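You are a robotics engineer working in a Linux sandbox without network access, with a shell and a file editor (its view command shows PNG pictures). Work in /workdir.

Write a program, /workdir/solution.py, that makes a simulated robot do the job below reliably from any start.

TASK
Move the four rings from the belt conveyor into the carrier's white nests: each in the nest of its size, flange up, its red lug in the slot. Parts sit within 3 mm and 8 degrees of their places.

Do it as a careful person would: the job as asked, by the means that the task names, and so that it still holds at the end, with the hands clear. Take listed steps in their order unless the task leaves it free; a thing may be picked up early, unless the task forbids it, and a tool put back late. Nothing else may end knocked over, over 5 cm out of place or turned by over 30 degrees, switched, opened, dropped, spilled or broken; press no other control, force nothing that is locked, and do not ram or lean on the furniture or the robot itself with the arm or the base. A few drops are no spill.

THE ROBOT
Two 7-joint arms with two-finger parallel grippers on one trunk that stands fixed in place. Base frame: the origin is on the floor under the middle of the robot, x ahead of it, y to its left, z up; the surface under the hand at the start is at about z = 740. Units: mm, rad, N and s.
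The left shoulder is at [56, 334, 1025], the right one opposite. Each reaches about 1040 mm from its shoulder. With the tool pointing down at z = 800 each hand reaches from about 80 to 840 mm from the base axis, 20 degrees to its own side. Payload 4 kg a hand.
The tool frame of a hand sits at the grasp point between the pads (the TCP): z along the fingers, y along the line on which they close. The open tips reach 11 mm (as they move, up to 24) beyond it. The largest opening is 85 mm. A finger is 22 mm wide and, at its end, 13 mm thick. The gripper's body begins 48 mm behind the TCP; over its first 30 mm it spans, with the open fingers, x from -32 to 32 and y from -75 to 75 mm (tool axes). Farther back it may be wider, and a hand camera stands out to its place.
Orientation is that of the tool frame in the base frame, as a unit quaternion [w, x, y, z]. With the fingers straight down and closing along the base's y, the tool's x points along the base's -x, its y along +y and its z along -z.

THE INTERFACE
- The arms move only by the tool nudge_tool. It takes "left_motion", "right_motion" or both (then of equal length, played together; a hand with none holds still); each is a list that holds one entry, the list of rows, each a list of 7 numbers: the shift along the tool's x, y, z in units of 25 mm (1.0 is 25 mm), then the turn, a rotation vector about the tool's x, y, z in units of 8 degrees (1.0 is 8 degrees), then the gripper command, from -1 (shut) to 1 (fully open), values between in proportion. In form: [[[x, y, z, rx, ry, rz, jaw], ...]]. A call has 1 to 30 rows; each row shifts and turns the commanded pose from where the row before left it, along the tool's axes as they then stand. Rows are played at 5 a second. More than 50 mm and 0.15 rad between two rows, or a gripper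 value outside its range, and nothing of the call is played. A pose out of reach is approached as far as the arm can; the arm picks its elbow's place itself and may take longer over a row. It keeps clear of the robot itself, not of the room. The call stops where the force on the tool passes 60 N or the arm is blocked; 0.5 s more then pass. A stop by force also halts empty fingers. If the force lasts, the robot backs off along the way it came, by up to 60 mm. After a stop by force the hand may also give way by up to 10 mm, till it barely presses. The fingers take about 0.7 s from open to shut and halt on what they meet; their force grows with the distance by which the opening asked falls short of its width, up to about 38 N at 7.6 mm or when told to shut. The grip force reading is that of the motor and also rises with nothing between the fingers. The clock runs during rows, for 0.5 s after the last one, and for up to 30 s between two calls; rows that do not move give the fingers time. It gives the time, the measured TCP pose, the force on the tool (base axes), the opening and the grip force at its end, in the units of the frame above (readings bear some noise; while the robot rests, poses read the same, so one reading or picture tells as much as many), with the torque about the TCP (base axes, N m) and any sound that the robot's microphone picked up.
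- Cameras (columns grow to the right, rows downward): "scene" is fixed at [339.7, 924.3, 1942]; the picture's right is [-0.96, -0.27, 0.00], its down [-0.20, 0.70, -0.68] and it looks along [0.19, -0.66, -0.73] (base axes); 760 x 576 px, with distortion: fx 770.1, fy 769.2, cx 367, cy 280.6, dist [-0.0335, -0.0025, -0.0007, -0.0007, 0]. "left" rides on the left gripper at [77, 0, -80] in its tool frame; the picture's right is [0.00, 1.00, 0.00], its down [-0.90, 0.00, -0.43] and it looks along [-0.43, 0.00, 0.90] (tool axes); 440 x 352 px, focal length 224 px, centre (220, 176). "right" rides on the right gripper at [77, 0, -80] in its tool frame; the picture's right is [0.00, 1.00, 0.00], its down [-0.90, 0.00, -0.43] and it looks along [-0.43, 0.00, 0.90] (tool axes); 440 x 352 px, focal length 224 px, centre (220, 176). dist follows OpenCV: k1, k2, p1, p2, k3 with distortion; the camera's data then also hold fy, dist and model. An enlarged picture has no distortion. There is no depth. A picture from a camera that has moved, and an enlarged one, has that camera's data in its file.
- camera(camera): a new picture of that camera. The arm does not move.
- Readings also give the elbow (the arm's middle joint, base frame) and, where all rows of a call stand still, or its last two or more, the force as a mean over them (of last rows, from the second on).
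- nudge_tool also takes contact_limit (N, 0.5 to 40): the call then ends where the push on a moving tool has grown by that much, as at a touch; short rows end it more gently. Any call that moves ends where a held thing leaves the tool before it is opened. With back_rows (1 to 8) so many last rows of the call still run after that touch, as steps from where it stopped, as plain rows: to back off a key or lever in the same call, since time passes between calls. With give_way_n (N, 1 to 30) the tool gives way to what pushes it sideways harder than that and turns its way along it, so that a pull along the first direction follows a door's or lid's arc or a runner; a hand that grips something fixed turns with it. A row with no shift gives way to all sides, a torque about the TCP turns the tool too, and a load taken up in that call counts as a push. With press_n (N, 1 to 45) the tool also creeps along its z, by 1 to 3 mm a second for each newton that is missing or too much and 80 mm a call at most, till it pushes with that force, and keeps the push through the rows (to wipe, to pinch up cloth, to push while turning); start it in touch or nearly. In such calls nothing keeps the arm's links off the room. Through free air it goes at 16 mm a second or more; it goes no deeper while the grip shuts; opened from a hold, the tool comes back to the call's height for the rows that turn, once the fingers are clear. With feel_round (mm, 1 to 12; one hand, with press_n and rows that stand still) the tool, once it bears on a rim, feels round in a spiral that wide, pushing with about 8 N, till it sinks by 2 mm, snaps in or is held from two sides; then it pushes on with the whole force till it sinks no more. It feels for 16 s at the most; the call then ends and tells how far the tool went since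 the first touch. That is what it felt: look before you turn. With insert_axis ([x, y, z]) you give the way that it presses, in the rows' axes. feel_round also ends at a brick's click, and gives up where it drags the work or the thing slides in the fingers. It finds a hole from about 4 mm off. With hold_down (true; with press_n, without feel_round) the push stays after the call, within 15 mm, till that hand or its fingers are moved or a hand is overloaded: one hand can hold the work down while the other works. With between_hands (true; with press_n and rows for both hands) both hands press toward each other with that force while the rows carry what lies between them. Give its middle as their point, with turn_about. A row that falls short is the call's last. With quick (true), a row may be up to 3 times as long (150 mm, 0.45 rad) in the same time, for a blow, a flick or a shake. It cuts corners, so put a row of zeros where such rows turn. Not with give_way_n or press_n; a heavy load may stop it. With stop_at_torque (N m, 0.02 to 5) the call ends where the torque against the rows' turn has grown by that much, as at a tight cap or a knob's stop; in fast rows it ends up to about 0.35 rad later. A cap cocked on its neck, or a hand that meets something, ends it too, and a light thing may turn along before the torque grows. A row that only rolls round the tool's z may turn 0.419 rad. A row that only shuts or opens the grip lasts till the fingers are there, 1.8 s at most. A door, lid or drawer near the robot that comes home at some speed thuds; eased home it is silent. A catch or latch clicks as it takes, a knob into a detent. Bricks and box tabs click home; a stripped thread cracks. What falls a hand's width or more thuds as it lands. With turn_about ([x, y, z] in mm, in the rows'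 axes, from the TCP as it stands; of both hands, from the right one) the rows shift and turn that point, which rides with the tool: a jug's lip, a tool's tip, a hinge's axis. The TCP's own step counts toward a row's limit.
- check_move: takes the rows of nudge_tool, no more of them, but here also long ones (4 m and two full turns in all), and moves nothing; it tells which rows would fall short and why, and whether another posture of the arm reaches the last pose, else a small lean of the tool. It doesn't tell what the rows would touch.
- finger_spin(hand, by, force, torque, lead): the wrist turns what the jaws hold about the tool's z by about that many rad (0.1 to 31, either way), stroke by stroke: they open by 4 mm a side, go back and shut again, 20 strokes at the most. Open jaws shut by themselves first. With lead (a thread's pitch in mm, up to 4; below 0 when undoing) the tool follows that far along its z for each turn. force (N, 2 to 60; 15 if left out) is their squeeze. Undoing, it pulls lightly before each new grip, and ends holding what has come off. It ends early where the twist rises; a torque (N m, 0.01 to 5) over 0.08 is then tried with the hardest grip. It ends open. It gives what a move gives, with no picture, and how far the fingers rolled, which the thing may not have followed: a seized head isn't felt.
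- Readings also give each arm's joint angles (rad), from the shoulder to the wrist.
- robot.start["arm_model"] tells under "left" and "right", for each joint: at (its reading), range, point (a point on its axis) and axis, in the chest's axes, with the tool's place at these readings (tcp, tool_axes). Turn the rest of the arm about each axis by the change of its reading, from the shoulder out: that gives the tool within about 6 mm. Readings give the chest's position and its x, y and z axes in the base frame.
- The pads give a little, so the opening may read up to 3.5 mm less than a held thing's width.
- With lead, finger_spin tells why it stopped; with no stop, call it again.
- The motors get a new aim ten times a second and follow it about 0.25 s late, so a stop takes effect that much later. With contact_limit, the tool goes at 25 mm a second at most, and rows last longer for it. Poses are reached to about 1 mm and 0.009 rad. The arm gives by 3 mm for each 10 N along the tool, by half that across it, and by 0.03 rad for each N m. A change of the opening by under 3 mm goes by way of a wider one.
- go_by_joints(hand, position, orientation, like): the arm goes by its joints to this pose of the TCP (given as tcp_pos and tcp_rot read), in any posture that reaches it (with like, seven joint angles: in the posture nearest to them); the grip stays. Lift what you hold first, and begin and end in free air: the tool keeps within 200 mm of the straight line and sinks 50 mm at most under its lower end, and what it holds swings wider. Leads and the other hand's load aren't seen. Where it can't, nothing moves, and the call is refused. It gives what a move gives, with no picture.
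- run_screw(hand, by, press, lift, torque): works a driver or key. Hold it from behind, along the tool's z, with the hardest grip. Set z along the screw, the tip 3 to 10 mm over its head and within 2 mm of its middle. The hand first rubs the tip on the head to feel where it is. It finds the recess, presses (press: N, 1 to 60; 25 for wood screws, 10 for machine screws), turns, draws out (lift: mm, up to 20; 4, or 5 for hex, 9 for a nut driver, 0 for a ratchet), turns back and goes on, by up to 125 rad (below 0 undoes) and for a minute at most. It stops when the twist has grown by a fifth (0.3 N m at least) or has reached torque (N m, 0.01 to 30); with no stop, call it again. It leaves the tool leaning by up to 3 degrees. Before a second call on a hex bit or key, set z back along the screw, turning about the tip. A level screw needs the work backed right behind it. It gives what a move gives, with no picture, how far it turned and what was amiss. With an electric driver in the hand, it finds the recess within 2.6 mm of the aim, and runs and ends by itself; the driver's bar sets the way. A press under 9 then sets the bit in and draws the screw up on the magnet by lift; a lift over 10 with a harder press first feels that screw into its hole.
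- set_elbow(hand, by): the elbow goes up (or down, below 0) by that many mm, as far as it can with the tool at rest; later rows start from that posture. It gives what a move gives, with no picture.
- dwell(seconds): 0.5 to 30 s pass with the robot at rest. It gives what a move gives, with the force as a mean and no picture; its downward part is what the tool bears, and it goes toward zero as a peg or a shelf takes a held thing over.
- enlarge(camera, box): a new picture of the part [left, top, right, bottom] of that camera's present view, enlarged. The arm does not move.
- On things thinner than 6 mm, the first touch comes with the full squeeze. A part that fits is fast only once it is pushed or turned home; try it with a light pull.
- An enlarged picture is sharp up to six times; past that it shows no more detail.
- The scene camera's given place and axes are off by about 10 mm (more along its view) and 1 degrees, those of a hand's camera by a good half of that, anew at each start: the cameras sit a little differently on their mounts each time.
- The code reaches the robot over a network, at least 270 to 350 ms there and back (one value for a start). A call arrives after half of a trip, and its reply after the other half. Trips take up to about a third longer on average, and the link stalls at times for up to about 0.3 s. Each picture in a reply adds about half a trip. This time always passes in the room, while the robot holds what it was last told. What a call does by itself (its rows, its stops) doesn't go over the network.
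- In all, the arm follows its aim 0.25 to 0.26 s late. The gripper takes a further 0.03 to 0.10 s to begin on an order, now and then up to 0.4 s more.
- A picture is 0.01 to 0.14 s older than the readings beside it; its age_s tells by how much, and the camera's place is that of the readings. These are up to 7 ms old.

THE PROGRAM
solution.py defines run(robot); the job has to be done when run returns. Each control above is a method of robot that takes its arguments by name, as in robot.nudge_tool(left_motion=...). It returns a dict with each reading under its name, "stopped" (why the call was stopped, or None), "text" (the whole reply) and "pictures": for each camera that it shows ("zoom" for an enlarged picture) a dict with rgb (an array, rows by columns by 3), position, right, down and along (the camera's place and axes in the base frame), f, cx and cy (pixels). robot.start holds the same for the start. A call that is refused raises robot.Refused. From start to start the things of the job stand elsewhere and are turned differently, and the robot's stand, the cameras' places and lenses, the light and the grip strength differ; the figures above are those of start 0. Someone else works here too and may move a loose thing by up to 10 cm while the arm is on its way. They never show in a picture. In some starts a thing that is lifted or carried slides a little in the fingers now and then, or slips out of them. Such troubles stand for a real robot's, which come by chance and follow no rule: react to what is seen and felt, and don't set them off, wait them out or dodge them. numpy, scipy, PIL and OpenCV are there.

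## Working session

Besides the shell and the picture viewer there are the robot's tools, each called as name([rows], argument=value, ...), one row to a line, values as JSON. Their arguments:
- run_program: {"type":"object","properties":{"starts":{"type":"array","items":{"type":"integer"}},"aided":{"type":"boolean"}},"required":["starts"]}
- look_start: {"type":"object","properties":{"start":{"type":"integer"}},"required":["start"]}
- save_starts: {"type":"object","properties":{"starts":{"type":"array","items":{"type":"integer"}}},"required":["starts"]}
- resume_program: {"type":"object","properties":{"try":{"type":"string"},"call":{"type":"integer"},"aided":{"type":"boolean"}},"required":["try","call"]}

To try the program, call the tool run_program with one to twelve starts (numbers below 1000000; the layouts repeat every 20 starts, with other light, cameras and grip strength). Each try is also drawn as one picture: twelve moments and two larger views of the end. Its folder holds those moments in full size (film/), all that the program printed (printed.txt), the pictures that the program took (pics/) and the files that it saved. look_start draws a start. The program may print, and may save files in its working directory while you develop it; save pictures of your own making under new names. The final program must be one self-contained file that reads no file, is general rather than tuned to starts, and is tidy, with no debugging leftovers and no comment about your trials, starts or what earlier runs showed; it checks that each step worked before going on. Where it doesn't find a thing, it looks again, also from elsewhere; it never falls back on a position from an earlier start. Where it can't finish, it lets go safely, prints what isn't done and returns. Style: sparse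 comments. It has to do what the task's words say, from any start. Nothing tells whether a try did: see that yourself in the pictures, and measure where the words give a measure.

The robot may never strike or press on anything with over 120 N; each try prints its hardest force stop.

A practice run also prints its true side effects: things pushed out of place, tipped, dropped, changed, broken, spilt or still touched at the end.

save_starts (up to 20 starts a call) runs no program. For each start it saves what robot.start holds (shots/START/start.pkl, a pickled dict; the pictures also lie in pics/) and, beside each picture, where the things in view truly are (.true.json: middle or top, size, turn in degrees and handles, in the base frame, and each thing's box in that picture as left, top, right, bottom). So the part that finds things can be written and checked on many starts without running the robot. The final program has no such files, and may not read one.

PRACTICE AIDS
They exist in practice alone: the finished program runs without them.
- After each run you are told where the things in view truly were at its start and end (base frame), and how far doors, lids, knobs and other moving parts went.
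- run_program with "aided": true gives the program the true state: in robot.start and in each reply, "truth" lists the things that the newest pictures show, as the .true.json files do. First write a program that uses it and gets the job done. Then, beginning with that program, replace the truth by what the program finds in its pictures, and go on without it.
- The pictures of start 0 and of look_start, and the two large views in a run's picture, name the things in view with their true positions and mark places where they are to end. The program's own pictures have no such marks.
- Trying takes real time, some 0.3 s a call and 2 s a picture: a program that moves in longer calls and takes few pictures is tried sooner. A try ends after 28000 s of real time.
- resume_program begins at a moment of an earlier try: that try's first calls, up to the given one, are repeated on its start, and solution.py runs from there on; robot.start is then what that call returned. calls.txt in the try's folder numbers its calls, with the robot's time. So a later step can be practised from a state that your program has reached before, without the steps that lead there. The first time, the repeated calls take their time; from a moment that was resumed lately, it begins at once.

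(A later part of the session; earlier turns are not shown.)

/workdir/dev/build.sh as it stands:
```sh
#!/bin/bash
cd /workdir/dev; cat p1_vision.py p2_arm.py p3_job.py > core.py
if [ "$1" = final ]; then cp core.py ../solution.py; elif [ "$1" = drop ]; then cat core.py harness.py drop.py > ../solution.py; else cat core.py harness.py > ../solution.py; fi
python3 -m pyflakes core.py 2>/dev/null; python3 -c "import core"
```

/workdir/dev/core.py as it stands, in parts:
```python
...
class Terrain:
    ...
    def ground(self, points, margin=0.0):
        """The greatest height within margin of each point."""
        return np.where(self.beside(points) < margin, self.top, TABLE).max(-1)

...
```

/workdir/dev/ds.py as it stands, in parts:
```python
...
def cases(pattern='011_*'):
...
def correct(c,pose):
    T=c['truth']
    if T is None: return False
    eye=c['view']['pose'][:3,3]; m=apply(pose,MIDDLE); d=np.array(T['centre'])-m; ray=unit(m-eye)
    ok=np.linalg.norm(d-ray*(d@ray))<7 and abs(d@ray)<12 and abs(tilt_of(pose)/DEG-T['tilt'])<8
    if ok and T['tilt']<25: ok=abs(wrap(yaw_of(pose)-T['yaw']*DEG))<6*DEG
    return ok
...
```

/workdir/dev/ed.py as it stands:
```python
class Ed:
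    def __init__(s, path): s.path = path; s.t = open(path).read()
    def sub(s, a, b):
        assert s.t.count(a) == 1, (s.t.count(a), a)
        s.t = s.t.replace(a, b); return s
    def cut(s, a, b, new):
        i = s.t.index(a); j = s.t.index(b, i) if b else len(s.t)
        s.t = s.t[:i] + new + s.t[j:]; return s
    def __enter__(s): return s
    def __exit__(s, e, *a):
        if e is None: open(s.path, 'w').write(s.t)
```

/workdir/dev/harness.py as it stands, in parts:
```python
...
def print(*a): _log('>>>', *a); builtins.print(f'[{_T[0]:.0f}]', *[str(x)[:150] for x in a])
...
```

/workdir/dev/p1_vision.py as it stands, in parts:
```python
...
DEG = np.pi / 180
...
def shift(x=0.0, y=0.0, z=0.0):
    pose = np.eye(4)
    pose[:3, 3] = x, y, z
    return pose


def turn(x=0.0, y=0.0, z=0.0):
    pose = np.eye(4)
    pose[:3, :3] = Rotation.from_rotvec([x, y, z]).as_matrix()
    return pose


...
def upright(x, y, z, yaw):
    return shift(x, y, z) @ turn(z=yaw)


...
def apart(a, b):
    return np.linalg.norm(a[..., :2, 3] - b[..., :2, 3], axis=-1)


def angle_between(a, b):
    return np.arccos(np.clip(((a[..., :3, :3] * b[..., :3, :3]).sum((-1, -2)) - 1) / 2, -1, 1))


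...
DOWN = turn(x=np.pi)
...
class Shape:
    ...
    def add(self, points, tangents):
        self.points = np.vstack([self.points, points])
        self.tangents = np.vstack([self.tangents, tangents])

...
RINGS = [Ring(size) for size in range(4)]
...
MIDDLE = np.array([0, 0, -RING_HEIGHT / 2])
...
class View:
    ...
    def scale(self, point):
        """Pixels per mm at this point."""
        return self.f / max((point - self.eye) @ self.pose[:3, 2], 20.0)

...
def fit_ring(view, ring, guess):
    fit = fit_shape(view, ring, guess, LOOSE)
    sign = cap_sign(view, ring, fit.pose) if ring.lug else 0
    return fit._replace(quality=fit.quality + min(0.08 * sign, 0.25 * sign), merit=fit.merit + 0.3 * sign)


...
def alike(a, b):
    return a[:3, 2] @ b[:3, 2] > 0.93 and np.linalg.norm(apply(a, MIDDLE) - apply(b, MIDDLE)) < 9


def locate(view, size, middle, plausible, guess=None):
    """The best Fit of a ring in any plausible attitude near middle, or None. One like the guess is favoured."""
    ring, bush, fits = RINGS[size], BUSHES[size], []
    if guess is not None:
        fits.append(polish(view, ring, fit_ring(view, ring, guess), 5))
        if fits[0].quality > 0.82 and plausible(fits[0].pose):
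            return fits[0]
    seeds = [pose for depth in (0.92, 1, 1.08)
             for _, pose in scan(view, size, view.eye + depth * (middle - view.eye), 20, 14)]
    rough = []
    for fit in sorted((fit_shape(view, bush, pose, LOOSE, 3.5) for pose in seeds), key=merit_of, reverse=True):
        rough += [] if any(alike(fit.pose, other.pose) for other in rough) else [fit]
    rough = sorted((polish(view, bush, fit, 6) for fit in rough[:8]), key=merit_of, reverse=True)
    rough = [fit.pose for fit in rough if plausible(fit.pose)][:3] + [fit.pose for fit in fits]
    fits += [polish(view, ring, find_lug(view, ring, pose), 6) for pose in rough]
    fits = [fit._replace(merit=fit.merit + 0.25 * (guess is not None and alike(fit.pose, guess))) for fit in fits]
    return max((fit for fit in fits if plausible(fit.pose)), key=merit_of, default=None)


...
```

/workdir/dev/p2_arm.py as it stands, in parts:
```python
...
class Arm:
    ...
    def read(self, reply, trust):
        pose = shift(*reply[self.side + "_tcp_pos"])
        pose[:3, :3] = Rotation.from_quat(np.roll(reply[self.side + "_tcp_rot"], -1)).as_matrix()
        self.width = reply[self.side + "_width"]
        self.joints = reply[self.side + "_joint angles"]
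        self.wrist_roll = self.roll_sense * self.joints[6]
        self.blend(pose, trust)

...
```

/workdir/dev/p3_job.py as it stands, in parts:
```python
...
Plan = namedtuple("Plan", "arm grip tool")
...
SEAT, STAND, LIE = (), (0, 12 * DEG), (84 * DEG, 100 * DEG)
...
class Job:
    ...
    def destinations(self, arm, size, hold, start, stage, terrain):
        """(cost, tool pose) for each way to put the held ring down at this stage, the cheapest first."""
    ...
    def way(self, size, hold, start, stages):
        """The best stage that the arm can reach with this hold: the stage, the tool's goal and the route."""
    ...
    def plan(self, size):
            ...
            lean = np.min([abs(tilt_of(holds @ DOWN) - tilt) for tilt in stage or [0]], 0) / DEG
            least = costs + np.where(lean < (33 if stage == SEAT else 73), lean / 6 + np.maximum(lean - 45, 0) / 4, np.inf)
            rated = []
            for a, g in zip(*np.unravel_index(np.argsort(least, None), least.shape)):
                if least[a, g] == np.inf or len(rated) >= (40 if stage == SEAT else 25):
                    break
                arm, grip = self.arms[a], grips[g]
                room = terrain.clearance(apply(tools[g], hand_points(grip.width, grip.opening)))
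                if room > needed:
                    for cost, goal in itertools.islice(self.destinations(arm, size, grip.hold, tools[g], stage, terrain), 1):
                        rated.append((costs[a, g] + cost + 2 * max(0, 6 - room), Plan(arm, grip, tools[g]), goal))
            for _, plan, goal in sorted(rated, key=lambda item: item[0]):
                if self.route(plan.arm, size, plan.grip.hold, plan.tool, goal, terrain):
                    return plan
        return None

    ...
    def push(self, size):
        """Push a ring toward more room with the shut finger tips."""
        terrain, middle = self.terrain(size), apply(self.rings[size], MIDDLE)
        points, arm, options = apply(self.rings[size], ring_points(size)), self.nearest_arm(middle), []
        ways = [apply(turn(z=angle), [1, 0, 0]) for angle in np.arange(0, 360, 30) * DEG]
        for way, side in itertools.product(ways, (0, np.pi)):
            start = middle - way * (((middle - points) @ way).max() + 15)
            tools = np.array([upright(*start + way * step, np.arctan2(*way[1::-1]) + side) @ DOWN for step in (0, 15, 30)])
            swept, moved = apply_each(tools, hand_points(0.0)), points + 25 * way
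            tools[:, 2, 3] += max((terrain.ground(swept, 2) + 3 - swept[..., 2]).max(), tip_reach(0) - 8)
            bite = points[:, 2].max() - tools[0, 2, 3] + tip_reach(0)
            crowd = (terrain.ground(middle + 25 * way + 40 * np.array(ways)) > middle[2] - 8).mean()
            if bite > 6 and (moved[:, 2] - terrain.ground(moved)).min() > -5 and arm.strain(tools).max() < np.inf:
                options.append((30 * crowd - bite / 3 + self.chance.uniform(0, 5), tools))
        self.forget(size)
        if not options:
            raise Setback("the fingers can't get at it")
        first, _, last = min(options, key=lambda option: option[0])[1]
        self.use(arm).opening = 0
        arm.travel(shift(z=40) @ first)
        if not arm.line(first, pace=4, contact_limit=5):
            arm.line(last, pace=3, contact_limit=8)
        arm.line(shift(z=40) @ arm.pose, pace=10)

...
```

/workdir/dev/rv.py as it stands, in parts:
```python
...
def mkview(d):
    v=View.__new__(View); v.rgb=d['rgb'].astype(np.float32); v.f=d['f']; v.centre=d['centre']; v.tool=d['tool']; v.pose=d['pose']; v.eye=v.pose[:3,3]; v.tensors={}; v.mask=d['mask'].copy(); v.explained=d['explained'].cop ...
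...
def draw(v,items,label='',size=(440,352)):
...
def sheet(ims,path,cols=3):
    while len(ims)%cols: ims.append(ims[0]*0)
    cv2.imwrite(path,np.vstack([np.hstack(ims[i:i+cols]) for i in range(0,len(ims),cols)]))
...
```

```bash
cd /workdir/dev; cp p1_vision.py p1_vision_v3.py; python3 - <<'E'
from ed import Ed
with Ed('p1_vision.py') as e:
    e.sub('''    fits = [fit._replace(merit=fit.merit + 0.25 * (guess is not None and alike(fit.pose, guess))) for fit in fits]
    return max((fit for fit in fits if plausible(fit.pose)), key=merit_of, default=None)
''','''    for i, fit in enumerate(fits):
        if guess is not None and alike(fit.pose, guess):
            fits[i] = fit._replace(merit=fit.merit + 0.25 + 0.1 * (angle_between(fit.pose, guess) < 15 * DEG))
    return max((fit for fit in fits if plausible(fit.pose)), key=merit_of, default=None)
''')
with Ed('p3_job.py') as e:
    e.sub("terrain.ground(swept, 2) + 3","terrain.ground(swept, 4) + 3")
E
./build.sh; cat > t_yaw.py <<'E'
import os; os.environ['OMP_NUM_THREADS']='1'; os.environ['OPENBLAS_NUM_THREADS']='1'
from ds import *
import multiprocessing as mp
def one(c):
    f=locate(mkview(c['view']),c['size'],c['middle'],lambda p:True,np.array(c['guess']))
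    return f.pose,f.quality
if __name__=='__main__':
    L=[c for c in cases('01[2356]_*') if c['guess'] is not None and c['old'] is not None and c['kind']=='pos' and alike(c['old'][1],np.array(c['guess'])) and angle_between(c['old'][1],np.array(c['guess']))>15*DEG]
    print(len(L))
    with mp.Pool(2) as p: R=p.map(one,L,2)
    ims=[]
    for c,(pose,q) in zip(L,R):
        g=np.array(c['guess']); kept=angle_between(pose,g)<15*DEG
        if kept and len(ims)<30:
            ims.append(draw(mkview(c['view']),[(RINGS[c['size']],c['old'][1],(0,0,255)),(RINGS[c['size']],pose,(0,255,0))],f"{c['run'][2:]} {c['i']} {c['old'][2]:.2f} {q:.2f}",(300,240)))
    print('kept',sum(angle_between(p,np.array(c['guess']))<15*DEG for c,(p,q) in zip(L,R)))
    print([(c['run'][2:],c['i'],c['truth']['tilt'],correct(c,c['old'][1]),correct(c,p)) for c,(p,q) in zip(L,R) if c['truth']['tilt']<25])
    sheet(ims,'/tmp/rv.png',6)
E
python3 t_yaw.py
```

```text
158
kept 91
[('3_start16', 30, 0, np.False_, np.False_), ('3_start18', 36, 0, np.False_, np.False_), ('3_start18', 51, 0, np.True_, np.True_), ('3_start19', 31, 0, np.False_, np.False_), ('5_start25', 46, 0, np.True_, np.True_), ('5_start29', 104, 0, np.False_, np.False_), ('6_start34', 31, 0, np.False_, np.False_), ('6_start37', 44, 0, np.False_, np.False_)]
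```

View /tmp/rv.png

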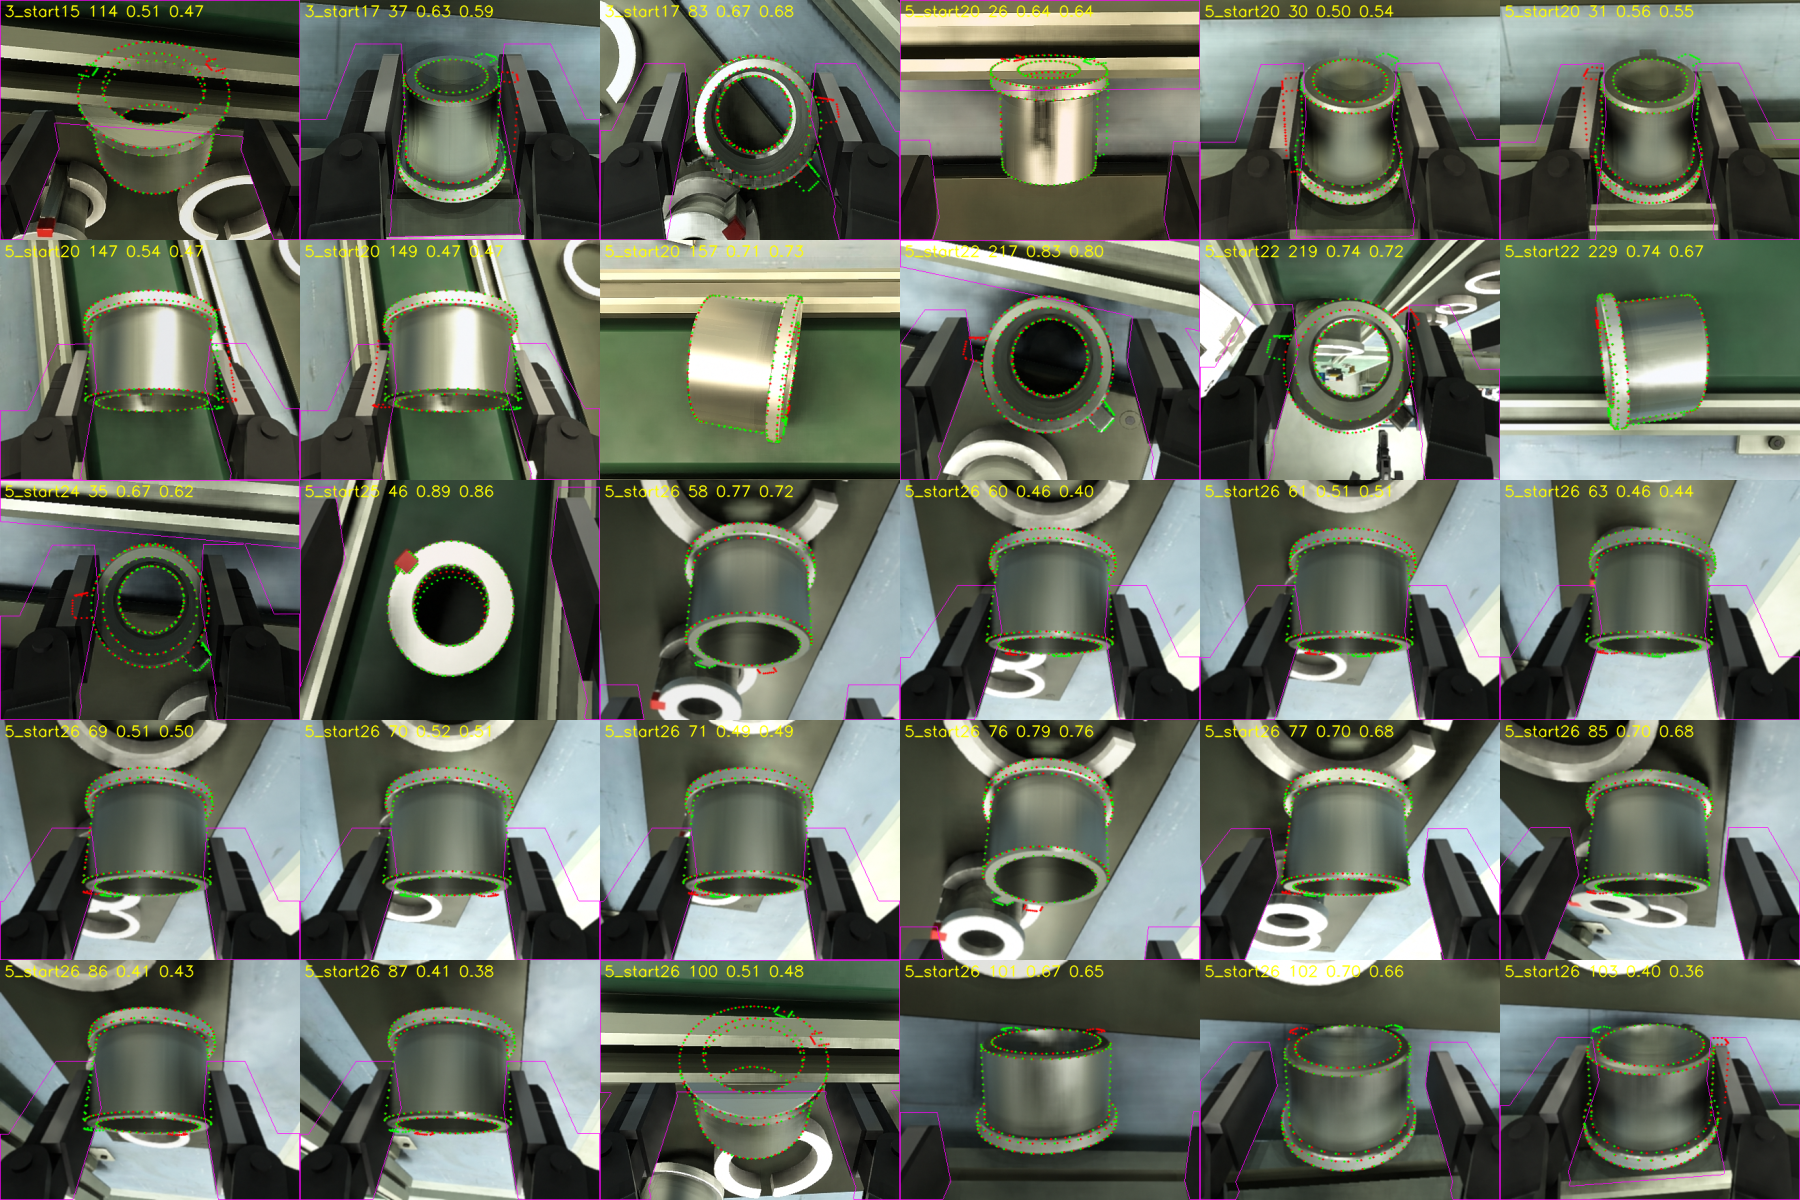

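```bash
cd /workdir/dev; python3 rv.py 013_start16 29 30 31 013_start18 35 36 37 016_start34 30 31 32 016_start37 43 44 45; for x in "013_start16 30" "013_start18 36" "013_start19 31" "016_start34 31" "016_start37 44"; do set -- $x; grep -B4 -A5 "locate R$2 " ../runs/$1/log.txt | cut -c1-210; echo; done
```

```text
   #74 r 8r [672.4, -168.5, 844.4] F [-0.3, -0.5, 1.6] w 37.5 q [-0.4  1.4 -1.   0.9  0.   1.3  1.7] 5 {'stopped': "stopped in row 8 (right hand): the force on the tool changed by as much as was asked; the comm
   #75 r 2r [672.4, -168.5, 844.4] F [0.5, 0.1, 0.0] w 51.7 q [-0.4  1.4 -1.   0.9  0.   1.3  1.7]  
   #76 r 5r [670.4, -167.9, 894.6] F [0.0, -0.2, 0.6] w 51.7 q [-0.4  1.3 -1.   0.9  0.   1.3  1.7]  
   #77 zoom [('smallest', [672.0, -158.0, 817.0], 43.0, 0), ('small lu', [662.0, 136.0, 817.0], 52.0, 0), ('large lu', [684.0, -85.0, 817.0], 130.0, 0), ('largest ', [666.0, 39.0, 817.0], 109.0, 0)]
[150] locate R30 -> q0.93(671.0,-159.3,831.0 yaw 44.1 tilt 8.8)c[ 670.7 -156.7  814.2] (2.1s)
[150] level -> (671.0,-159.3,831.0 yaw 44.1 tilt 8.8) (0.0s)
[150] confirm -> True (2.1s)
[150] deliver -> None (2.8s)
[150] advance -> None (7.5s)
[150] advance... ['0']

   #107 r 9r [553.4, -185.5, 825.7] F [-0.4, -0.9, 1.4] w 44.3 q [ 1.1  1.   0.4  2.2  2.   0.9 -0.2] 5 {'stopped': "stopped in row 9 (right hand): the force on the tool changed by as much as was asked; the com
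   #108 r 2r [553.4, -185.5, 825.7] F [0.9, -0.8, -0.2] w 58.9 q [ 1.1  1.   0.4  2.2  2.   0.9 -0.2]  
   #109 r 5r [550.2, -185.3, 875.4] F [0.3, -0.8, -0.1] w 58.9 q [ 1.1  0.8  0.4  2.3  2.   0.9 -0. ]  
   #110 zoom [('smallest', [407.0, 0.0, 769.0], 0.0, 0), ('small lu', [567.0, -192.0, 817.0], 73.0, 0), ('large lu', [571.0, -63.0, 817.0], -48.0, 0), ('largest ', [569.0, 31.0, 817.0], 110.0, 0)]
[210] locate R36 -> q0.91(566.1,-193.6,834.4 yaw 81.7 tilt 0.4)c[ 566.2 -193.5  817.4] (0.1s)
[210] level -> (566.1,-193.6,834.4 yaw 81.7 tilt 0.4) (0.0s)
[210] confirm -> True (0.1s)
[210] deliver -> None (2.7s)
[210] advance -> None (9.6s)
[210] advance... ['1']

   #71 r 9r [566.3, -160.0, 846.2] F [-0.3, 0.4, 0.3] w 38.0 q [ 1.1  1.2  0.9  1.1  0.   1.4 -1.9] 5 {'stopped': "stopped in row 9 (right hand): the force on the tool changed by as much as was asked; the comma
   #72 r 2r [566.3, -160.0, 846.1] F [-0.6, 0.0, -0.2] w 52.2 q [ 1.1  1.2  0.9  1.1  0.   1.4 -1.9]  
   #73 r 5r [566.3, -162.8, 896.5] F [-0.3, 0.4, -0.4] w 52.2 q [ 1.1  1.2  0.9  1.1  0.1  1.4 -1.9]  
   #74 zoom [('smallest', [568.0, -166.0, 817.0], -35.0, 0), ('small lu', [559.0, 322.0, 817.0], 98.0, 0), ('large lu', [554.0, -90.0, 817.0], 48.0, 0), ('largest ', [570.0, 71.0, 817.0], -1.0, 0)]
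[120] locate R31 -> q1.00(565.7,-164.9,832.2 yaw -35.5 tilt 8.9)c[ 565.8 -167.6  815.4] (3.2s)
[120] level -> (565.7,-164.9,832.2 yaw -35.5 tilt 8.9) (0.0s)
[120] confirm -> True (3.2s)
[120] deliver -> None (3.4s)
[120] advance -> None (7.9s)
[120] advance... ['0']

   #75 r 9r [617.9, -324.9, 842.9] F [0.0, 0.2, 0.4] w 37.6 q [-0.7  1.4 -1.   0.9  0.1  1.5  1.9] 5 {'stopped': "stopped in row 9 (right hand): the force on the tool changed by as much as was asked; the comman
   #76 r 2r [617.8, -324.9, 842.8] F [0.6, 0.7, -0.3] w 51.9 q [-0.7  1.4 -1.   0.9  0.1  1.5  1.9]  
   #77 r 5r [618.5, -327.1, 891.8] F [-0.5, 0.2, -0.2] w 51.9 q [-0.7  1.3 -1.   0.9  0.   1.6  1.8]  
   #78 zoom [('smallest', [619.0, -320.0, 817.0], 47.0, 0), ('small lu', [611.0, 259.0, 817.0], -103.0, 0), ('large lu', [636.0, -219.0, 817.0], -173.0, 0), ('largest ', [619.0, -54.0, 817.0], -52.0, 0)]
[139] locate R31 -> q0.90(617.5,-320.8,833.1 yaw 48.1 tilt 8.5)c[ 617.4 -318.3  816.2] (3.2s)
[139] level -> (617.5,-320.8,833.1 yaw 48.1 tilt 8.5) (0.0s)
[139] confirm -> True (3.2s)
[139] deliver -> None (7.5s)
[139] advance -> None (11.7s)
[139] advance... ['0']

   #108 r 8r [610.5, -52.6, 845.4] F [-0.2, 0.4, 1.0] w 37.9 q [ 1.1  1.2  0.7  1.   0.2  1.3 -1.9] 5 {'stopped': "stopped in row 8 (right hand): the force on the tool changed by as much as was asked; the comma
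   #109 r 2r [610.5, -52.6, 845.3] F [0.3, -0.3, 0.4] w 51.9 q [ 1.1  1.2  0.7  1.   0.2  1.3 -1.9]  
   #110 r 5r [609.6, -53.7, 894.3] F [0.0, 0.1, 0.6] w 51.9 q [ 1.1  1.2  0.7  1.   0.3  1.3 -1.8]  
   #111 zoom [('smallest', [614.0, -59.0, 817.0], -106.0, 0), ('small lu', [610.0, 339.0, 817.0], -33.0, 0), ('large lu', [622.0, 8.0, 817.0], 107.0, 0), ('largest ', [629.0, 162.0, 817.0], 119.0, 0)]
[227] locate R44 -> q0.97(614.0,-57.9,832.7 yaw -105.8 tilt 9.3)c[615.5 -60.2 816. ] (2.5s)
[227] level -> (614.0,-57.9,832.7 yaw -105.8 tilt 9.3) (0.0s)
[227] confirm -> True (2.6s)
[227] deliver -> None (2.8s)
[227] advance -> None (8.2s)
[227] advance... ['0']
```

View /tmp/rv.png

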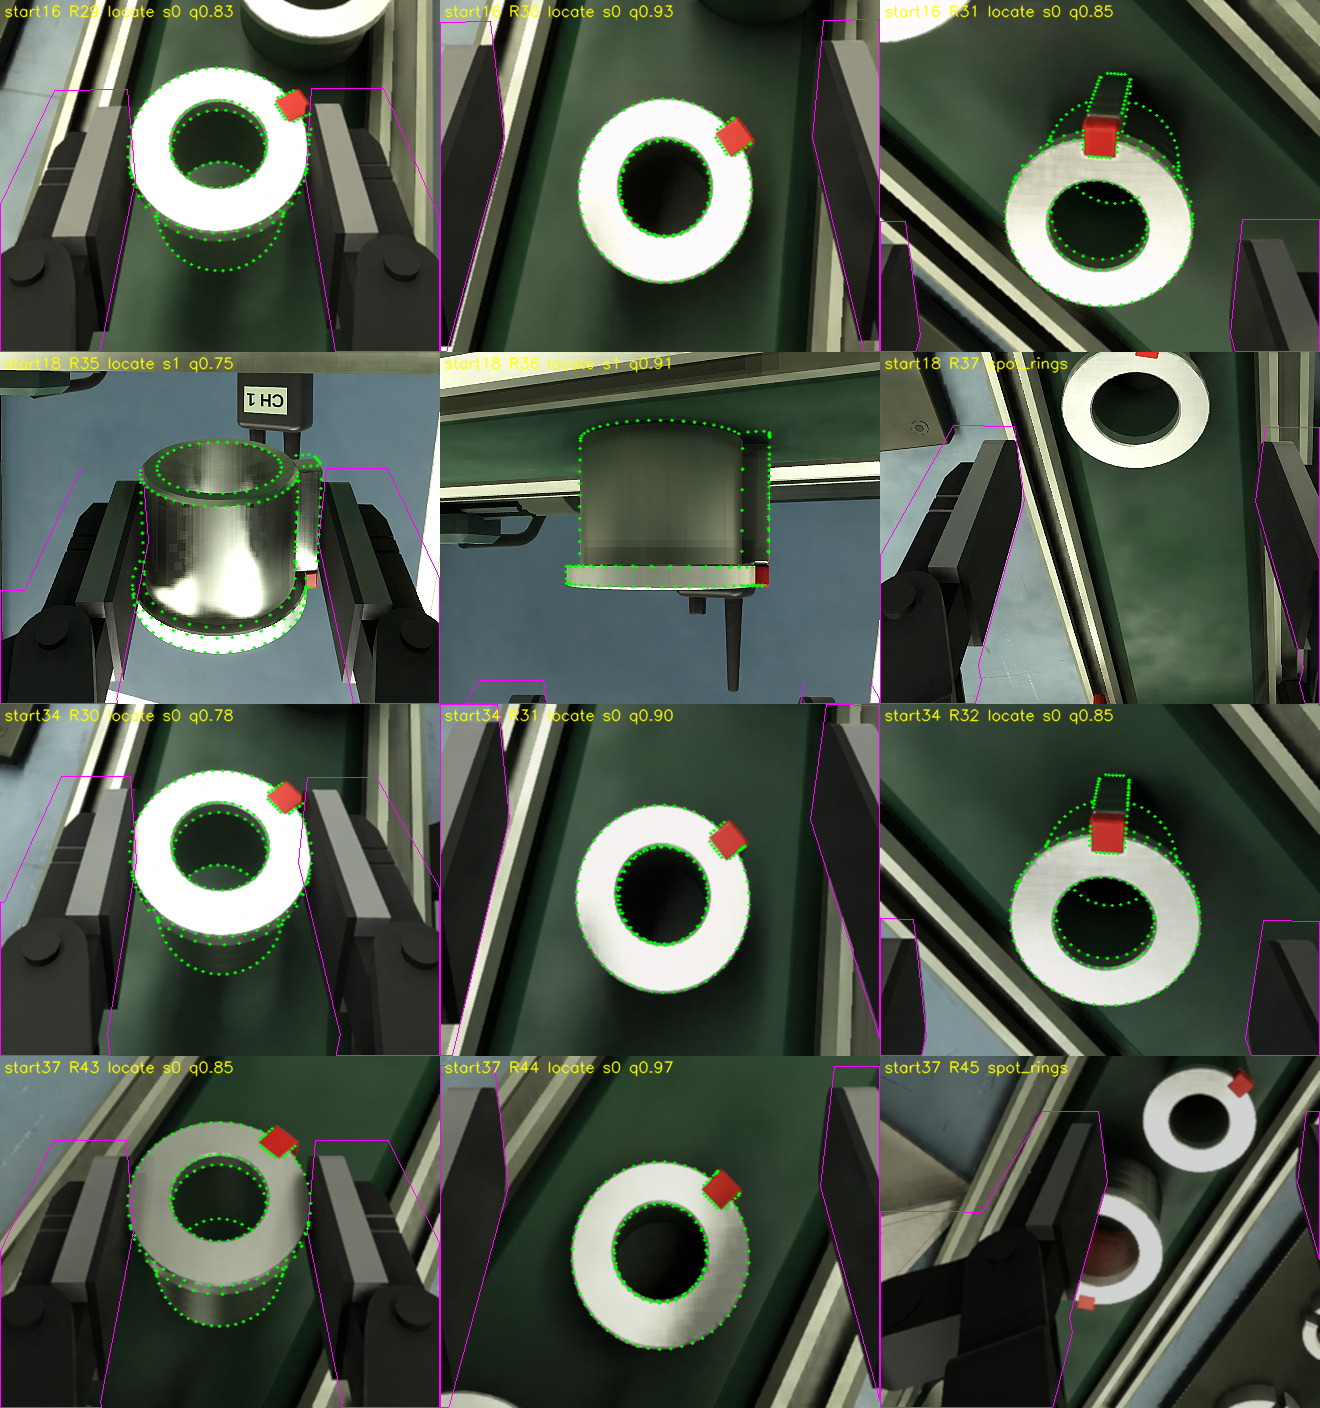

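```bash
cd /workdir/dev; ./build.sh final; awk 'length>120{print FILENAME": "FNR": "length": "$0}' p1_vision.py p2_arm.py p3_job.py; python3 -m pyflakes ../solution.py; python3 - <<'E'
import ast,re
src=open('/workdir/solution.py').read()
t=ast.parse(src)
names=set()
for n in ast.walk(t):
    if isinstance(n,(ast.FunctionDef,ast.ClassDef)): names.add(n.name)
    if isinstance(n,ast.Name) and isinstance(n.ctx,ast.Store): names.add(n.id)
    if isinstance(n,ast.Attribute) and isinstance(n.ctx,ast.Store): names.add(n.attr)
    if isinstance(n,(ast.Import,ast.ImportFrom)):
        for a in n.names: names.add(a.asname or a.name)
print([n for n in names if len(re.findall(r'\b'+n+r'\b',src))<2])
E
grep -n "#" ../solution.py
```

```text
p1_vision.py: 427: 121:     return [cap for cap, area in caps if 12 < area / view.scale(cap) ** 2 < 130 and np.linalg.norm(cap - view.eye) < 450]
p1_vision.py: 535: 122:         shaken = shift(*depth) @ fit.pose @ shift(*MIDDLE) @ turn(*chance.normal(0, (0.13, 0.13, 0.03))) @ shift(*-MIDDLE)
p3_job.py: 286: 123:                 costs.append(4 * extra + awkward + apart(rings, start) / 40 + abs(stands[:, 2, 3] + 30 - start[2, 3]) / 20)
p3_job.py: 348: 123:             least = costs + np.where(lean < (33 if stage == SEAT else 73), lean / 6 + np.maximum(lean - 45, 0) / 4, np.inf)
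p3_job.py: 356: 125:                     for cost, goal in itertools.islice(self.destinations(arm, size, grip.hold, tools[g], stage, terrain), 1):
p3_job.py: 377: 123:             tools = np.array([upright(*start + way * step, np.arctan2(*way[1::-1]) + side) @ DOWN for step in (0, 15, 30)])
[]
35:# ---------------------------------------------------------------- poses
115:# ---------------------------------------------------------------- edge models
217:# ---------------------------------------------------------------- pictures
655:# ---------------------------------------------------------------- arms
717:        self.hold = None  # the tool's pose in the frame of the ring that it holds
859:# ---------------------------------------------------------------- grips and obstacles
932:# ---------------------------------------------------------------- the job
936:# Where a held ring may go, the best first: into its nest, or onto a free spot at one of these tilts.
938:# The quality needed of a fit that stands alone, that bears out an earlier one, and that the fingers partly hide.
989:    # ---- what is where
1019:            behind = ((105, 45), (130, 96), (160, 165), (200, 300))  # room left for what stands behind the belt
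1052:    # ---- finding things
1188:    # ---- planning
1292:    # ---- handling
python3.13: No module named pyflakes
```

```bash
cd /workdir/dev; python3 - <<'E'
from ed import Ed
with Ed('p1_vision.py') as e:
    e.sub('''    return [cap for cap, area in caps if 12 < area / view.scale(cap) ** 2 < 130 and np.linalg.norm(cap - view.eye) < 450]
''','''    return [cap for cap, area in caps
            if 12 < area / view.scale(cap) ** 2 < 130 and np.linalg.norm(cap - view.eye) < 450]
''')
    e.sub('''        shaken = shift(*depth) @ fit.pose @ shift(*MIDDLE) @ turn(*chance.normal(0, (0.13, 0.13, 0.03))) @ shift(*-MIDDLE)
        fit = max(fit, fit_ring(view, ring, shaken), key=merit_of)
''','''        wobble = shift(*MIDDLE) @ turn(*chance.normal(0, (0.13, 0.13, 0.03))) @ shift(*-MIDDLE)
        fit = max(fit, fit_ring(view, ring, shift(*depth) @ fit.pose @ wobble), key=merit_of)
''')
with Ed('p3_job.py') as e:
    e.sub('''                costs.append(4 * extra + awkward + apart(rings, start) / 40 + abs(stands[:, 2, 3] + 30 - start[2, 3]) / 20)
''','''                journey = apart(rings, start) / 40 + abs(stands[:, 2, 3] + 30 - start[2, 3]) / 20
                costs.append(4 * extra + awkward + journey)
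''')
    e.sub('''            least = costs + np.where(lean < (33 if stage == SEAT else 73), lean / 6 + np.maximum(lean - 45, 0) / 4, np.inf)
''','''            allowed = lean < (33 if stage == SEAT else 73)
            least = costs + np.where(allowed, lean / 6 + np.maximum(lean - 45, 0) / 4, np.inf)
''')
    e.sub('''                if room > needed:
                    for cost, goal in itertools.islice(self.destinations(arm, size, grip.hold, tools[g], stage, terrain), 1):
                        rated.append((costs[a, g] + cost + 2 * max(0, 6 - room), Plan(arm, grip, tools[g]), goal))
''','''                if room <= needed:
                    continue
                cost, goal = next(self.destinations(arm, size, grip.hold, tools[g], stage, terrain), (None, None))
                if goal is not None:
                    rated.append((costs[a, g] + cost + 2 * max(0, 6 - room), Plan(arm, grip, tools[g]), goal))
''')
    e.sub('''            start = middle - way * (((middle - points) @ way).max() + 15)
            tools = np.array([upright(*start + way * step, np.arctan2(*way[1::-1]) + side) @ DOWN for step in (0, 15, 30)])
''','''            start, yaw = middle - way * (((middle - points) @ way).max() + 15), np.arctan2(way[1], way[0]) + side
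            tools = np.array([upright(*start + way * step, yaw) @ DOWN for step in (0, 15, 30)])
''')
E
./build.sh; awk 'length>120{print FILENAME": "FNR": "length": "$0}' p1_vision.py p2_arm.py p3_job.py; python3 t_plan.py | head -8; ./build.sh drop
```

```text
0 r c0 l0 st0 n25 z859 | l c0 l12 st0 n38 z889 | l c0 l0 st0 n16 z857 | r c1 l0 st0 n23 z856 1.8s
1 r c0 l0 st0 n14 z859 | l c0 l0 st0 n37 z858 | l c0 l0 st0 n25 z857 | l c1 l0 st0 n18 z856 1.2s
2 r c13 l0 st0 n42 z903 | l c0 l6 st0 n37 z858 | r c0 l0 st0 n33 z857 | r c1 l0 st0 n23 z856 1.7s
3 r c5 l0 st0 n30 z863 | l c1 l0 st0 n34 z889 | r c0 l0 st0 n25 z857 | r c1 l0 st0 n24 z856 1.3s
4 r c0 l0 st0 n28 z859 | l c1 l0 st0 n35 z874 | l c0 l0 st0 n15 z857 | r c1 l0 st0 n15 z856 1.1s
5 r c0 l0 st0 n28 z859 | l c1 l0 st0 n27 z858 | r c0 l0 st0 n30 z857 | r c1 l0 st0 n15 z856 1.2s
6 r c0 l0 st0 n32 z859 | l c0 l0 st0 n30 z858 | r c11 l0 st0 n47 z870 | l c1 l0 st0 n19 z856 0.9s
7 r c0 l0 st0 n21 z859 | l c1 l0 st0 n47 z889 | r c1 l0 st0 n26 z857 | l c0 l0 st0 n32 z856 0.8s
```

run_program(starts=[40,41,42,43,44,45,66,47,48,49,50,51], aided=true)

```text
start 40: the program ran to its end; ended at 1348 s after 634 calls; force stops 0; side effects: rl small on the floor; picture: runs/017_start40/film.png
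truly, at the start (base frame, mm): smallest lugged ring middle [657.0, -218.0, 817.0], turned 7.0 degrees; small lugged ring middle [687.0, 227.0, 817.0], turned 119.0 degrees; large lugged ring middle [677.0, 130.0, 817.0], turned -101.0 degrees; largest lugged ring middle [669.0, -19.0, 817.0], turned 110.0 degrees; nest carrier middle [505.0, -100.0, 751.0], turned -90.0 degrees
truly, at the end (base frame, mm): smallest lugged ring middle [507.0, -50.0, 769.0], turned 0.0 degrees; large lugged ring middle [505.0, 49.0, 769.0], turned -89.0 degrees; largest lugged ring middle [503.0, -149.0, 769.0], turned 180.0 degrees; nest carrier middle [505.0, -100.0, 751.0], turned -90.0 degrees
[70] smallest ring: it slides in the fingers
[101] smallest ring: TEST DROP
[161] small ring: TEST DROP
[226] small ring: it isn't where it was put down
[276] small ring: it slipped out of the fingers
[511] small ring: it isn't to be seen
[540] large ring: TEST DROP
[586] large ring: it isn't where it was put down
[663] large ring: it slipped out of the fingers
[812] largest ring: TEST DROP
[1089] small ring: it isn't to be seen
[1326] small ring: it isn't to be seen
[1348] Not in their nests: small.

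start 41: the program ran to its end; ended at 528 s after 263 calls; force stops 0; side effects: none; picture: runs/017_start41/film.png
truly, at the start (base frame, mm): smallest lugged ring middle [558.0, 91.0, 817.0], turned -27.0 degrees; small lugged ring middle [556.0, 428.0, 817.0], turned 41.0 degrees; large lugged ring middle [559.0, -39.0, 817.0], turned -70.0 degrees; largest lugged ring middle [570.0, 191.0, 817.0], turned -91.0 degrees; leaflet middle [764.0, 230.0, 873.0], turned -95.0 degrees; nest carrier middle [405.0, 100.0, 751.0], turned -90.0 degrees
truly, at the end (base frame, mm): smallest lugged ring middle [407.0, 150.0, 769.0], turned 0.0 degrees; small lugged ring middle [405.0, -48.0, 769.0], turned 90.0 degrees; large lugged ring middle [406.0, 248.0, 769.0], turned -91.0 degrees; largest lugged ring middle [403.0, 50.0, 769.0], turned -180.0 degrees; nest carrier middle [405.0, 100.0, 751.0], turned -90.0 degrees
[92] smallest ring: TEST DROP
[223] small ring: TEST DROP
[351] large ring: TEST DROP
[424] largest ring: TEST DROP
[528] All four rings are in their nests.

start 42: the program ran to its end; ended at 419 s after 234 calls; force stops 0; side effects: none; picture: runs/017_start42/film.png
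truly, at the start (base frame, mm): smallest lugged ring middle [630.0, -444.0, 817.0], turned 95.0 degrees; small lugged ring middle [606.0, 223.0, 817.0], turned -151.0 degrees; large lugged ring middle [632.0, -363.0, 817.0], turned 135.0 degrees; largest lugged ring middle [619.0, -166.0, 817.0], turned 27.0 degrees; nest carrier middle [455.0, -100.0, 751.0], turned -90.0 degrees; two-way radio middle [880.0, -300.0, 832.0], turned -80.0 degrees
truly, at the end (base frame, mm): smallest lugged ring middle [457.0, -49.0, 769.0], turned 0.0 degrees; small lugged ring middle [455.0, -248.0, 769.0], turned 90.0 degrees; large lugged ring middle [455.0, 50.0, 769.0], turned -91.0 degrees; largest lugged ring middle [454.0, -149.0, 769.0], turned 180.0 degrees; nest carrier middle [455.0, -100.0, 751.0], turned -90.0 degrees
[90] smallest ring: TEST DROP
[162] small ring: TEST DROP
[281] large ring: TEST DROP
[349] largest ring: TEST DROP
[418] All four rings are in their nests.

start 43: the program ran to its end; ended at 440 s after 237 calls; force stops 0; side effects: none; picture: runs/017_start43/film.png
truly, at the start (base frame, mm): smallest lugged ring middle [641.0, -349.0, 817.0], turned -155.0 degrees; small lugged ring middle [635.0, 217.0, 817.0], turned 154.0 degrees; large lugged ring middle [617.0, -160.0, 817.0], turned 84.0 degrees; largest lugged ring middle [617.0, 48.0, 817.0], turned 108.0 degrees; nest carrier middle [455.0, -50.0, 751.0], turned -90.0 degrees; two-way radio middle [880.0, -250.0, 832.0], turned -80.0 degrees; leaflet middle [851.0, 193.0, 873.0], turned -94.0 degrees
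truly, at the end (base frame, mm): smallest lugged ring middle [457.0, 0.0, 769.0], turned 0.0 degrees; small lugged ring middle [455.0, -198.0, 769.0], turned 90.0 degrees; large lugged ring middle [456.0, 99.0, 769.0], turned -90.0 degrees; largest lugged ring middle [453.0, -100.0, 769.0], turned 180.0 degrees; nest carrier middle [455.0, -50.0, 751.0], turned -90.0 degrees
[80] smallest ring: TEST DROP
[218] small ring: TEST DROP
[289] large ring: TEST DROP
[362] largest ring: TEST DROP
[440] All four rings are in their nests.

start 44: the program ran to its end; ended at 594 s after 298 calls; force stops 0; side effects: none; picture: runs/017_start44/film.png
truly, at the start (base frame, mm): smallest lugged ring middle [604.0, -167.0, 817.0], turned 145.0 degrees; small lugged ring middle [624.0, 288.0, 817.0], turned 52.0 degrees; large lugged ring middle [620.0, 103.0, 817.0], turned -150.0 degrees; largest lugged ring middle [613.0, 2.0, 817.0], turned 94.0 degrees; nest carrier middle [455.0, 0.0, 751.0], turned -90.0 degrees; two-way radio middle [880.0, -200.0, 832.0], turned -80.0 degrees; leaflet middle [831.0, 125.0, 873.0], turned -100.0 degrees
truly, at the end (base frame, mm): smallest lugged ring middle [457.0, 50.0, 769.0], turned 0.0 degrees; small lugged ring middle [456.0, -149.0, 769.0], turned 91.0 degrees; large lugged ring middle [454.0, 148.0, 769.0], turned -90.0 degrees; largest lugged ring middle [454.0, -49.0, 769.0], turned -179.0 degrees; nest carrier middle [455.0, 0.0, 751.0], turned -90.0 degrees
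[77] smallest ring: TEST DROP
[133] small ring: it slides in the fingers
[166] small ring: TEST DROP
[237] large ring: TEST DROP
[296] large ring: it slipped out of the fingers
[395] largest ring: TEST DROP
[451] largest ring: it isn't where it was put down
[594] All four rings are in their nests.

start 45: the program ran to its end; ended at 704 s after 339 calls; force stops 0; side effects: none; picture: runs/017_start45/film.png
truly, at the start (base frame, mm): smallest lugged ring middle [596.0, -224.0, 817.0], turned -125.0 degrees; small lugged ring middle [600.0, 125.0, 817.0], turned -87.0 degrees; large lugged ring middle [637.0, -122.0, 817.0], turned 86.0 degrees; largest lugged ring middle [609.0, -27.0, 817.0], turned 129.0 degrees; nest carrier middle [455.0, -50.0, 751.0], turned -90.0 degrees; two-way radio middle [880.0, -250.0, 832.0], turned -80.0 degrees
truly, at the end (base frame, mm): smallest lugged ring middle [457.0, 0.0, 769.0], turned 0.0 degrees; small lugged ring middle [455.0, -199.0, 769.0], turned 89.0 degrees; large lugged ring middle [455.0, 98.0, 769.0], turned -92.0 degrees; largest lugged ring middle [453.0, -100.0, 769.0], turned 180.0 degrees; nest carrier middle [455.0, -50.0, 751.0], turned -90.0 degrees
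[72] smallest ring: TEST DROP
[161] smallest ring: it isn't where it was put down
[291] small ring: TEST DROP
[349] small ring: it isn't where it was put down
[466] large ring: TEST DROP
[626] largest ring: TEST DROP
[704] All four rings are in their nests.

start 66: the program ran to its end; ended at 460 s after 240 calls; force stops 0; side effects: none; picture: runs/017_start66/film.png
truly, at the start (base frame, mm): smallest lugged ring middle [598.0, -185.0, 817.0], turned 78.0 degrees; small lugged ring middle [610.0, 260.0, 817.0], turned 23.0 degrees; large lugged ring middle [614.0, -295.0, 817.0], turned 135.0 degrees; largest lugged ring middle [625.0, 33.0, 817.0], turned -57.0 degrees; nest carrier middle [455.0, 50.0, 751.0], turned -90.0 degrees; leaflet middle [904.0, 240.0, 873.0], turned -90.0 degrees; two-way radio middle [880.0, -150.0, 832.0], turned -80.0 degrees
truly, at the end (base frame, mm): smallest lugged ring middle [456.0, 100.0, 769.0], turned 0.0 degrees; small lugged ring middle [455.0, -98.0, 769.0], turned 89.0 degrees; large lugged ring middle [455.0, 198.0, 769.0], turned -91.0 degrees; largest lugged ring middle [454.0, 1.0, 769.0], turned 180.0 degrees; nest carrier middle [455.0, 50.0, 751.0], turned -90.0 degrees
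[78] smallest ring: TEST DROP
[153] small ring: TEST DROP
[324] large ring: TEST DROP
[400] largest ring: TEST DROP
[459] All four rings are in their nests.

start 47: the program ran to its end; ended at 572 s after 291 calls; force stops 0; side effects: none; picture: runs/017_start47/film.png
truly, at the start (base frame, mm): smallest lugged ring middle [603.0, -66.0, 817.0], turned 141.0 degrees; small lugged ring middle [628.0, 278.0, 817.0], turned -100.0 degrees; large lugged ring middle [635.0, -194.0, 817.0], turned -132.0 degrees; largest lugged ring middle [614.0, 167.0, 817.0], turned -94.0 degrees; nest carrier middle [455.0, -50.0, 751.0], turned -90.0 degrees
truly, at the end (base frame, mm): smallest lugged ring middle [457.0, 1.0, 769.0], turned 0.0 degrees; small lugged ring middle [455.0, -199.0, 769.0], turned 91.0 degrees; large lugged ring middle [455.0, 99.0, 769.0], turned -91.0 degrees; largest lugged ring middle [453.0, -100.0, 769.0], turned 180.0 degrees; nest carrier middle [455.0, -50.0, 751.0], turned -90.0 degrees
[74] smallest ring: TEST DROP
[176] small ring: TEST DROP
[286] small ring: it isn't where it was put down
[320] small ring: it isn't between the fingers
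[382] large ring: TEST DROP
[460] largest ring: TEST DROP
[502] largest ring: it slipped out of the fingers
[572] All four rings are in their nests.

start 48: the program ran to its end; ended at 664 s after 327 calls; force stops 0; side effects: none; picture: runs/017_start48/film.png
truly, at the start (base frame, mm): smallest lugged ring middle [702.0, -268.0, 817.0], turned -178.0 degrees; small lugged ring middle [709.0, 42.0, 817.0], turned -25.0 degrees; large lugged ring middle [724.0, -46.0, 817.0], turned -25.0 degrees; largest lugged ring middle [725.0, 283.0, 817.0], turned -73.0 degrees; nest carrier middle [555.0, 50.0, 751.0], turned -90.0 degrees
truly, at the end (base frame, mm): smallest lugged ring middle [556.0, 100.0, 769.0], turned 0.0 degrees; small lugged ring middle [555.0, -99.0, 769.0], turned 90.0 degrees; large lugged ring middle [555.0, 198.0, 769.0], turned -91.0 degrees; largest lugged ring middle [553.0, 0.0, 769.0], turned 179.0 degrees; nest carrier middle [555.0, 50.0, 751.0], turned -90.0 degrees
[102] smallest ring: TEST DROP
[187] smallest ring: the fingers can't get at it
[358] small ring: TEST DROP
[447] small ring: it slipped out of the fingers
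[526] large ring: TEST DROP
[590] largest ring: TEST DROP
[664] All four rings are in their nests.

start 49: the program ran to its end; ended at 406 s after 225 calls; force stops 0; side effects: none; picture: runs/017_start49/film.png
truly, at the start (base frame, mm): smallest lugged ring middle [591.0, -174.0, 817.0], turned -51.0 degrees; small lugged ring middle [555.0, 294.0, 817.0], turned -161.0 degrees; large lugged ring middle [571.0, -57.0, 817.0], turned -82.0 degrees; largest lugged ring middle [574.0, 138.0, 817.0], turned -50.0 degrees; nest carrier middle [405.0, 0.0, 751.0], turned -90.0 degrees; two-way radio middle [830.0, -200.0, 832.0], turned -80.0 degrees; leaflet middle [852.0, 173.0, 873.0], turned -90.0 degrees
truly, at the end (base frame, mm): smallest lugged ring middle [407.0, 50.0, 769.0], turned 0.0 degrees; small lugged ring middle [406.0, -148.0, 769.0], turned 91.0 degrees; large lugged ring middle [405.0, 148.0, 769.0], turned -91.0 degrees; largest lugged ring middle [403.0, -50.0, 769.0], turned 180.0 degrees; nest carrier middle [405.0, 0.0, 751.0], turned -90.0 degrees
[76] smallest ring: TEST DROP
[141] small ring: TEST DROP
[218] large ring: TEST DROP
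[291] largest ring: TEST DROP
[328] largest ring: it slipped out of the fingers
[406] All four rings are in their nests.

start 50: the program ran to its end; ended at 395 s after 211 calls; force stops 0; side effects: none; picture: runs/017_start50/film.png
truly, at the start (base frame, mm): smallest lugged ring middle [666.0, -196.0, 817.0], turned 168.0 degrees; small lugged ring middle [651.0, 175.0, 817.0], turned -19.0 degrees; large lugged ring middle [678.0, -36.0, 817.0], turned 127.0 degrees; largest lugged ring middle [681.0, 273.0, 817.0], turned 54.0 degrees; nest carrier middle [505.0, 0.0, 751.0], turned -90.0 degrees; leaflet middle [922.0, 211.0, 873.0], turned -80.0 degrees
truly, at the end (base frame, mm): smallest lugged ring middle [507.0, 50.0, 769.0], turned 0.0 degrees; small lugged ring middle [506.0, -148.0, 769.0], turned 91.0 degrees; large lugged ring middle [505.0, 149.0, 769.0], turned -90.0 degrees; largest lugged ring middle [503.0, -50.0, 769.0], turned 180.0 degrees; nest carrier middle [505.0, 0.0, 751.0], turned -90.0 degrees
[80] smallest ring: TEST DROP
[165] small ring: TEST DROP
[242] large ring: TEST DROP
[326] largest ring: TEST DROP
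[394] All four rings are in their nests.

start 51: the program crashed; ended at 335 s after 173 calls; force stops 0; side effects: rl large is still touched; picture: runs/017_start51/film.png
truly, at the start (base frame, mm): smallest lugged ring middle [721.0, -413.0, 817.0], turned 7.0 degrees; small lugged ring middle [729.0, 76.0, 817.0], turned -150.0 degrees; large lugged ring middle [722.0, -279.0, 817.0], turned -73.0 degrees; largest lugged ring middle [719.0, -55.0, 817.0], turned -69.0 degrees; nest carrier middle [555.0, -100.0, 751.0], turned -90.0 degrees
truly, at the end (base frame, mm): smallest lugged ring middle [557.0, -50.0, 769.0], turned 0.0 degrees; small lugged ring middle [554.0, -249.0, 769.0], turned 87.0 degrees; large lugged ring middle [722.0, -278.0, 833.0], turned -73.0 degrees; largest lugged ring middle [719.0, -55.0, 817.0], turned -69.0 degrees; two-way radio middle [980.0, -300.0, 832.0], turned -80.0 degrees; nest carrier middle [555.0, -100.0, 751.0], turned -90.0 degrees; leaflet middle [960.0, 17.0, 873.0], turned -79.0 degrees
[60] smallest ring: it is no longer where it was
[91] smallest ring: TEST DROP
[158] small ring: TEST DROP
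[226] small ring: the right hand doesn't get there
[242] small ring: the right hand doesn't get there
Traceback (most recent call last):
  File "solution.py", line 1590, in run
    _run(_Spy(robot))
    ~~~~^^^^^^^^^^^^^
  File "solution.py", line 1507, in run
    Job(robot).work()
    ~~~~~~~~~~~~~~~^^
  File "solution.py", line 1496, in work
    self.advance(min(self.waiting(), key=self.rank))
    ~~~~~~~~~~~~^^^^^^^^^^^^^^^^^^^^^^^^^^^^^^^^^^^^
  File "solution.py", line 1547, in w
    r = fn(*a, **k)
  File "solution.py", line 1467, in advance
    self.deliver(size, (SEAT, STAND, LIE))
    ~~~~~~~~~~~~^^^^^^^^^^^^^^^^^^^^^^^^^^
  File "solution.py", line 1604, in _dropping
    n = int(_rng.integers(3, len(route)))
            ~~~~~~~~~~~~~^^^^^^^^^^^^^^^
  File "numpy/random/_generator.pyx", line 677, in numpy.random._generator.Generator.integers
  File "numpy/random/_bounded_integers.pyx", line 1334, in numpy.random._bounded_integers._rand_int64
ValueError: low >= high
```

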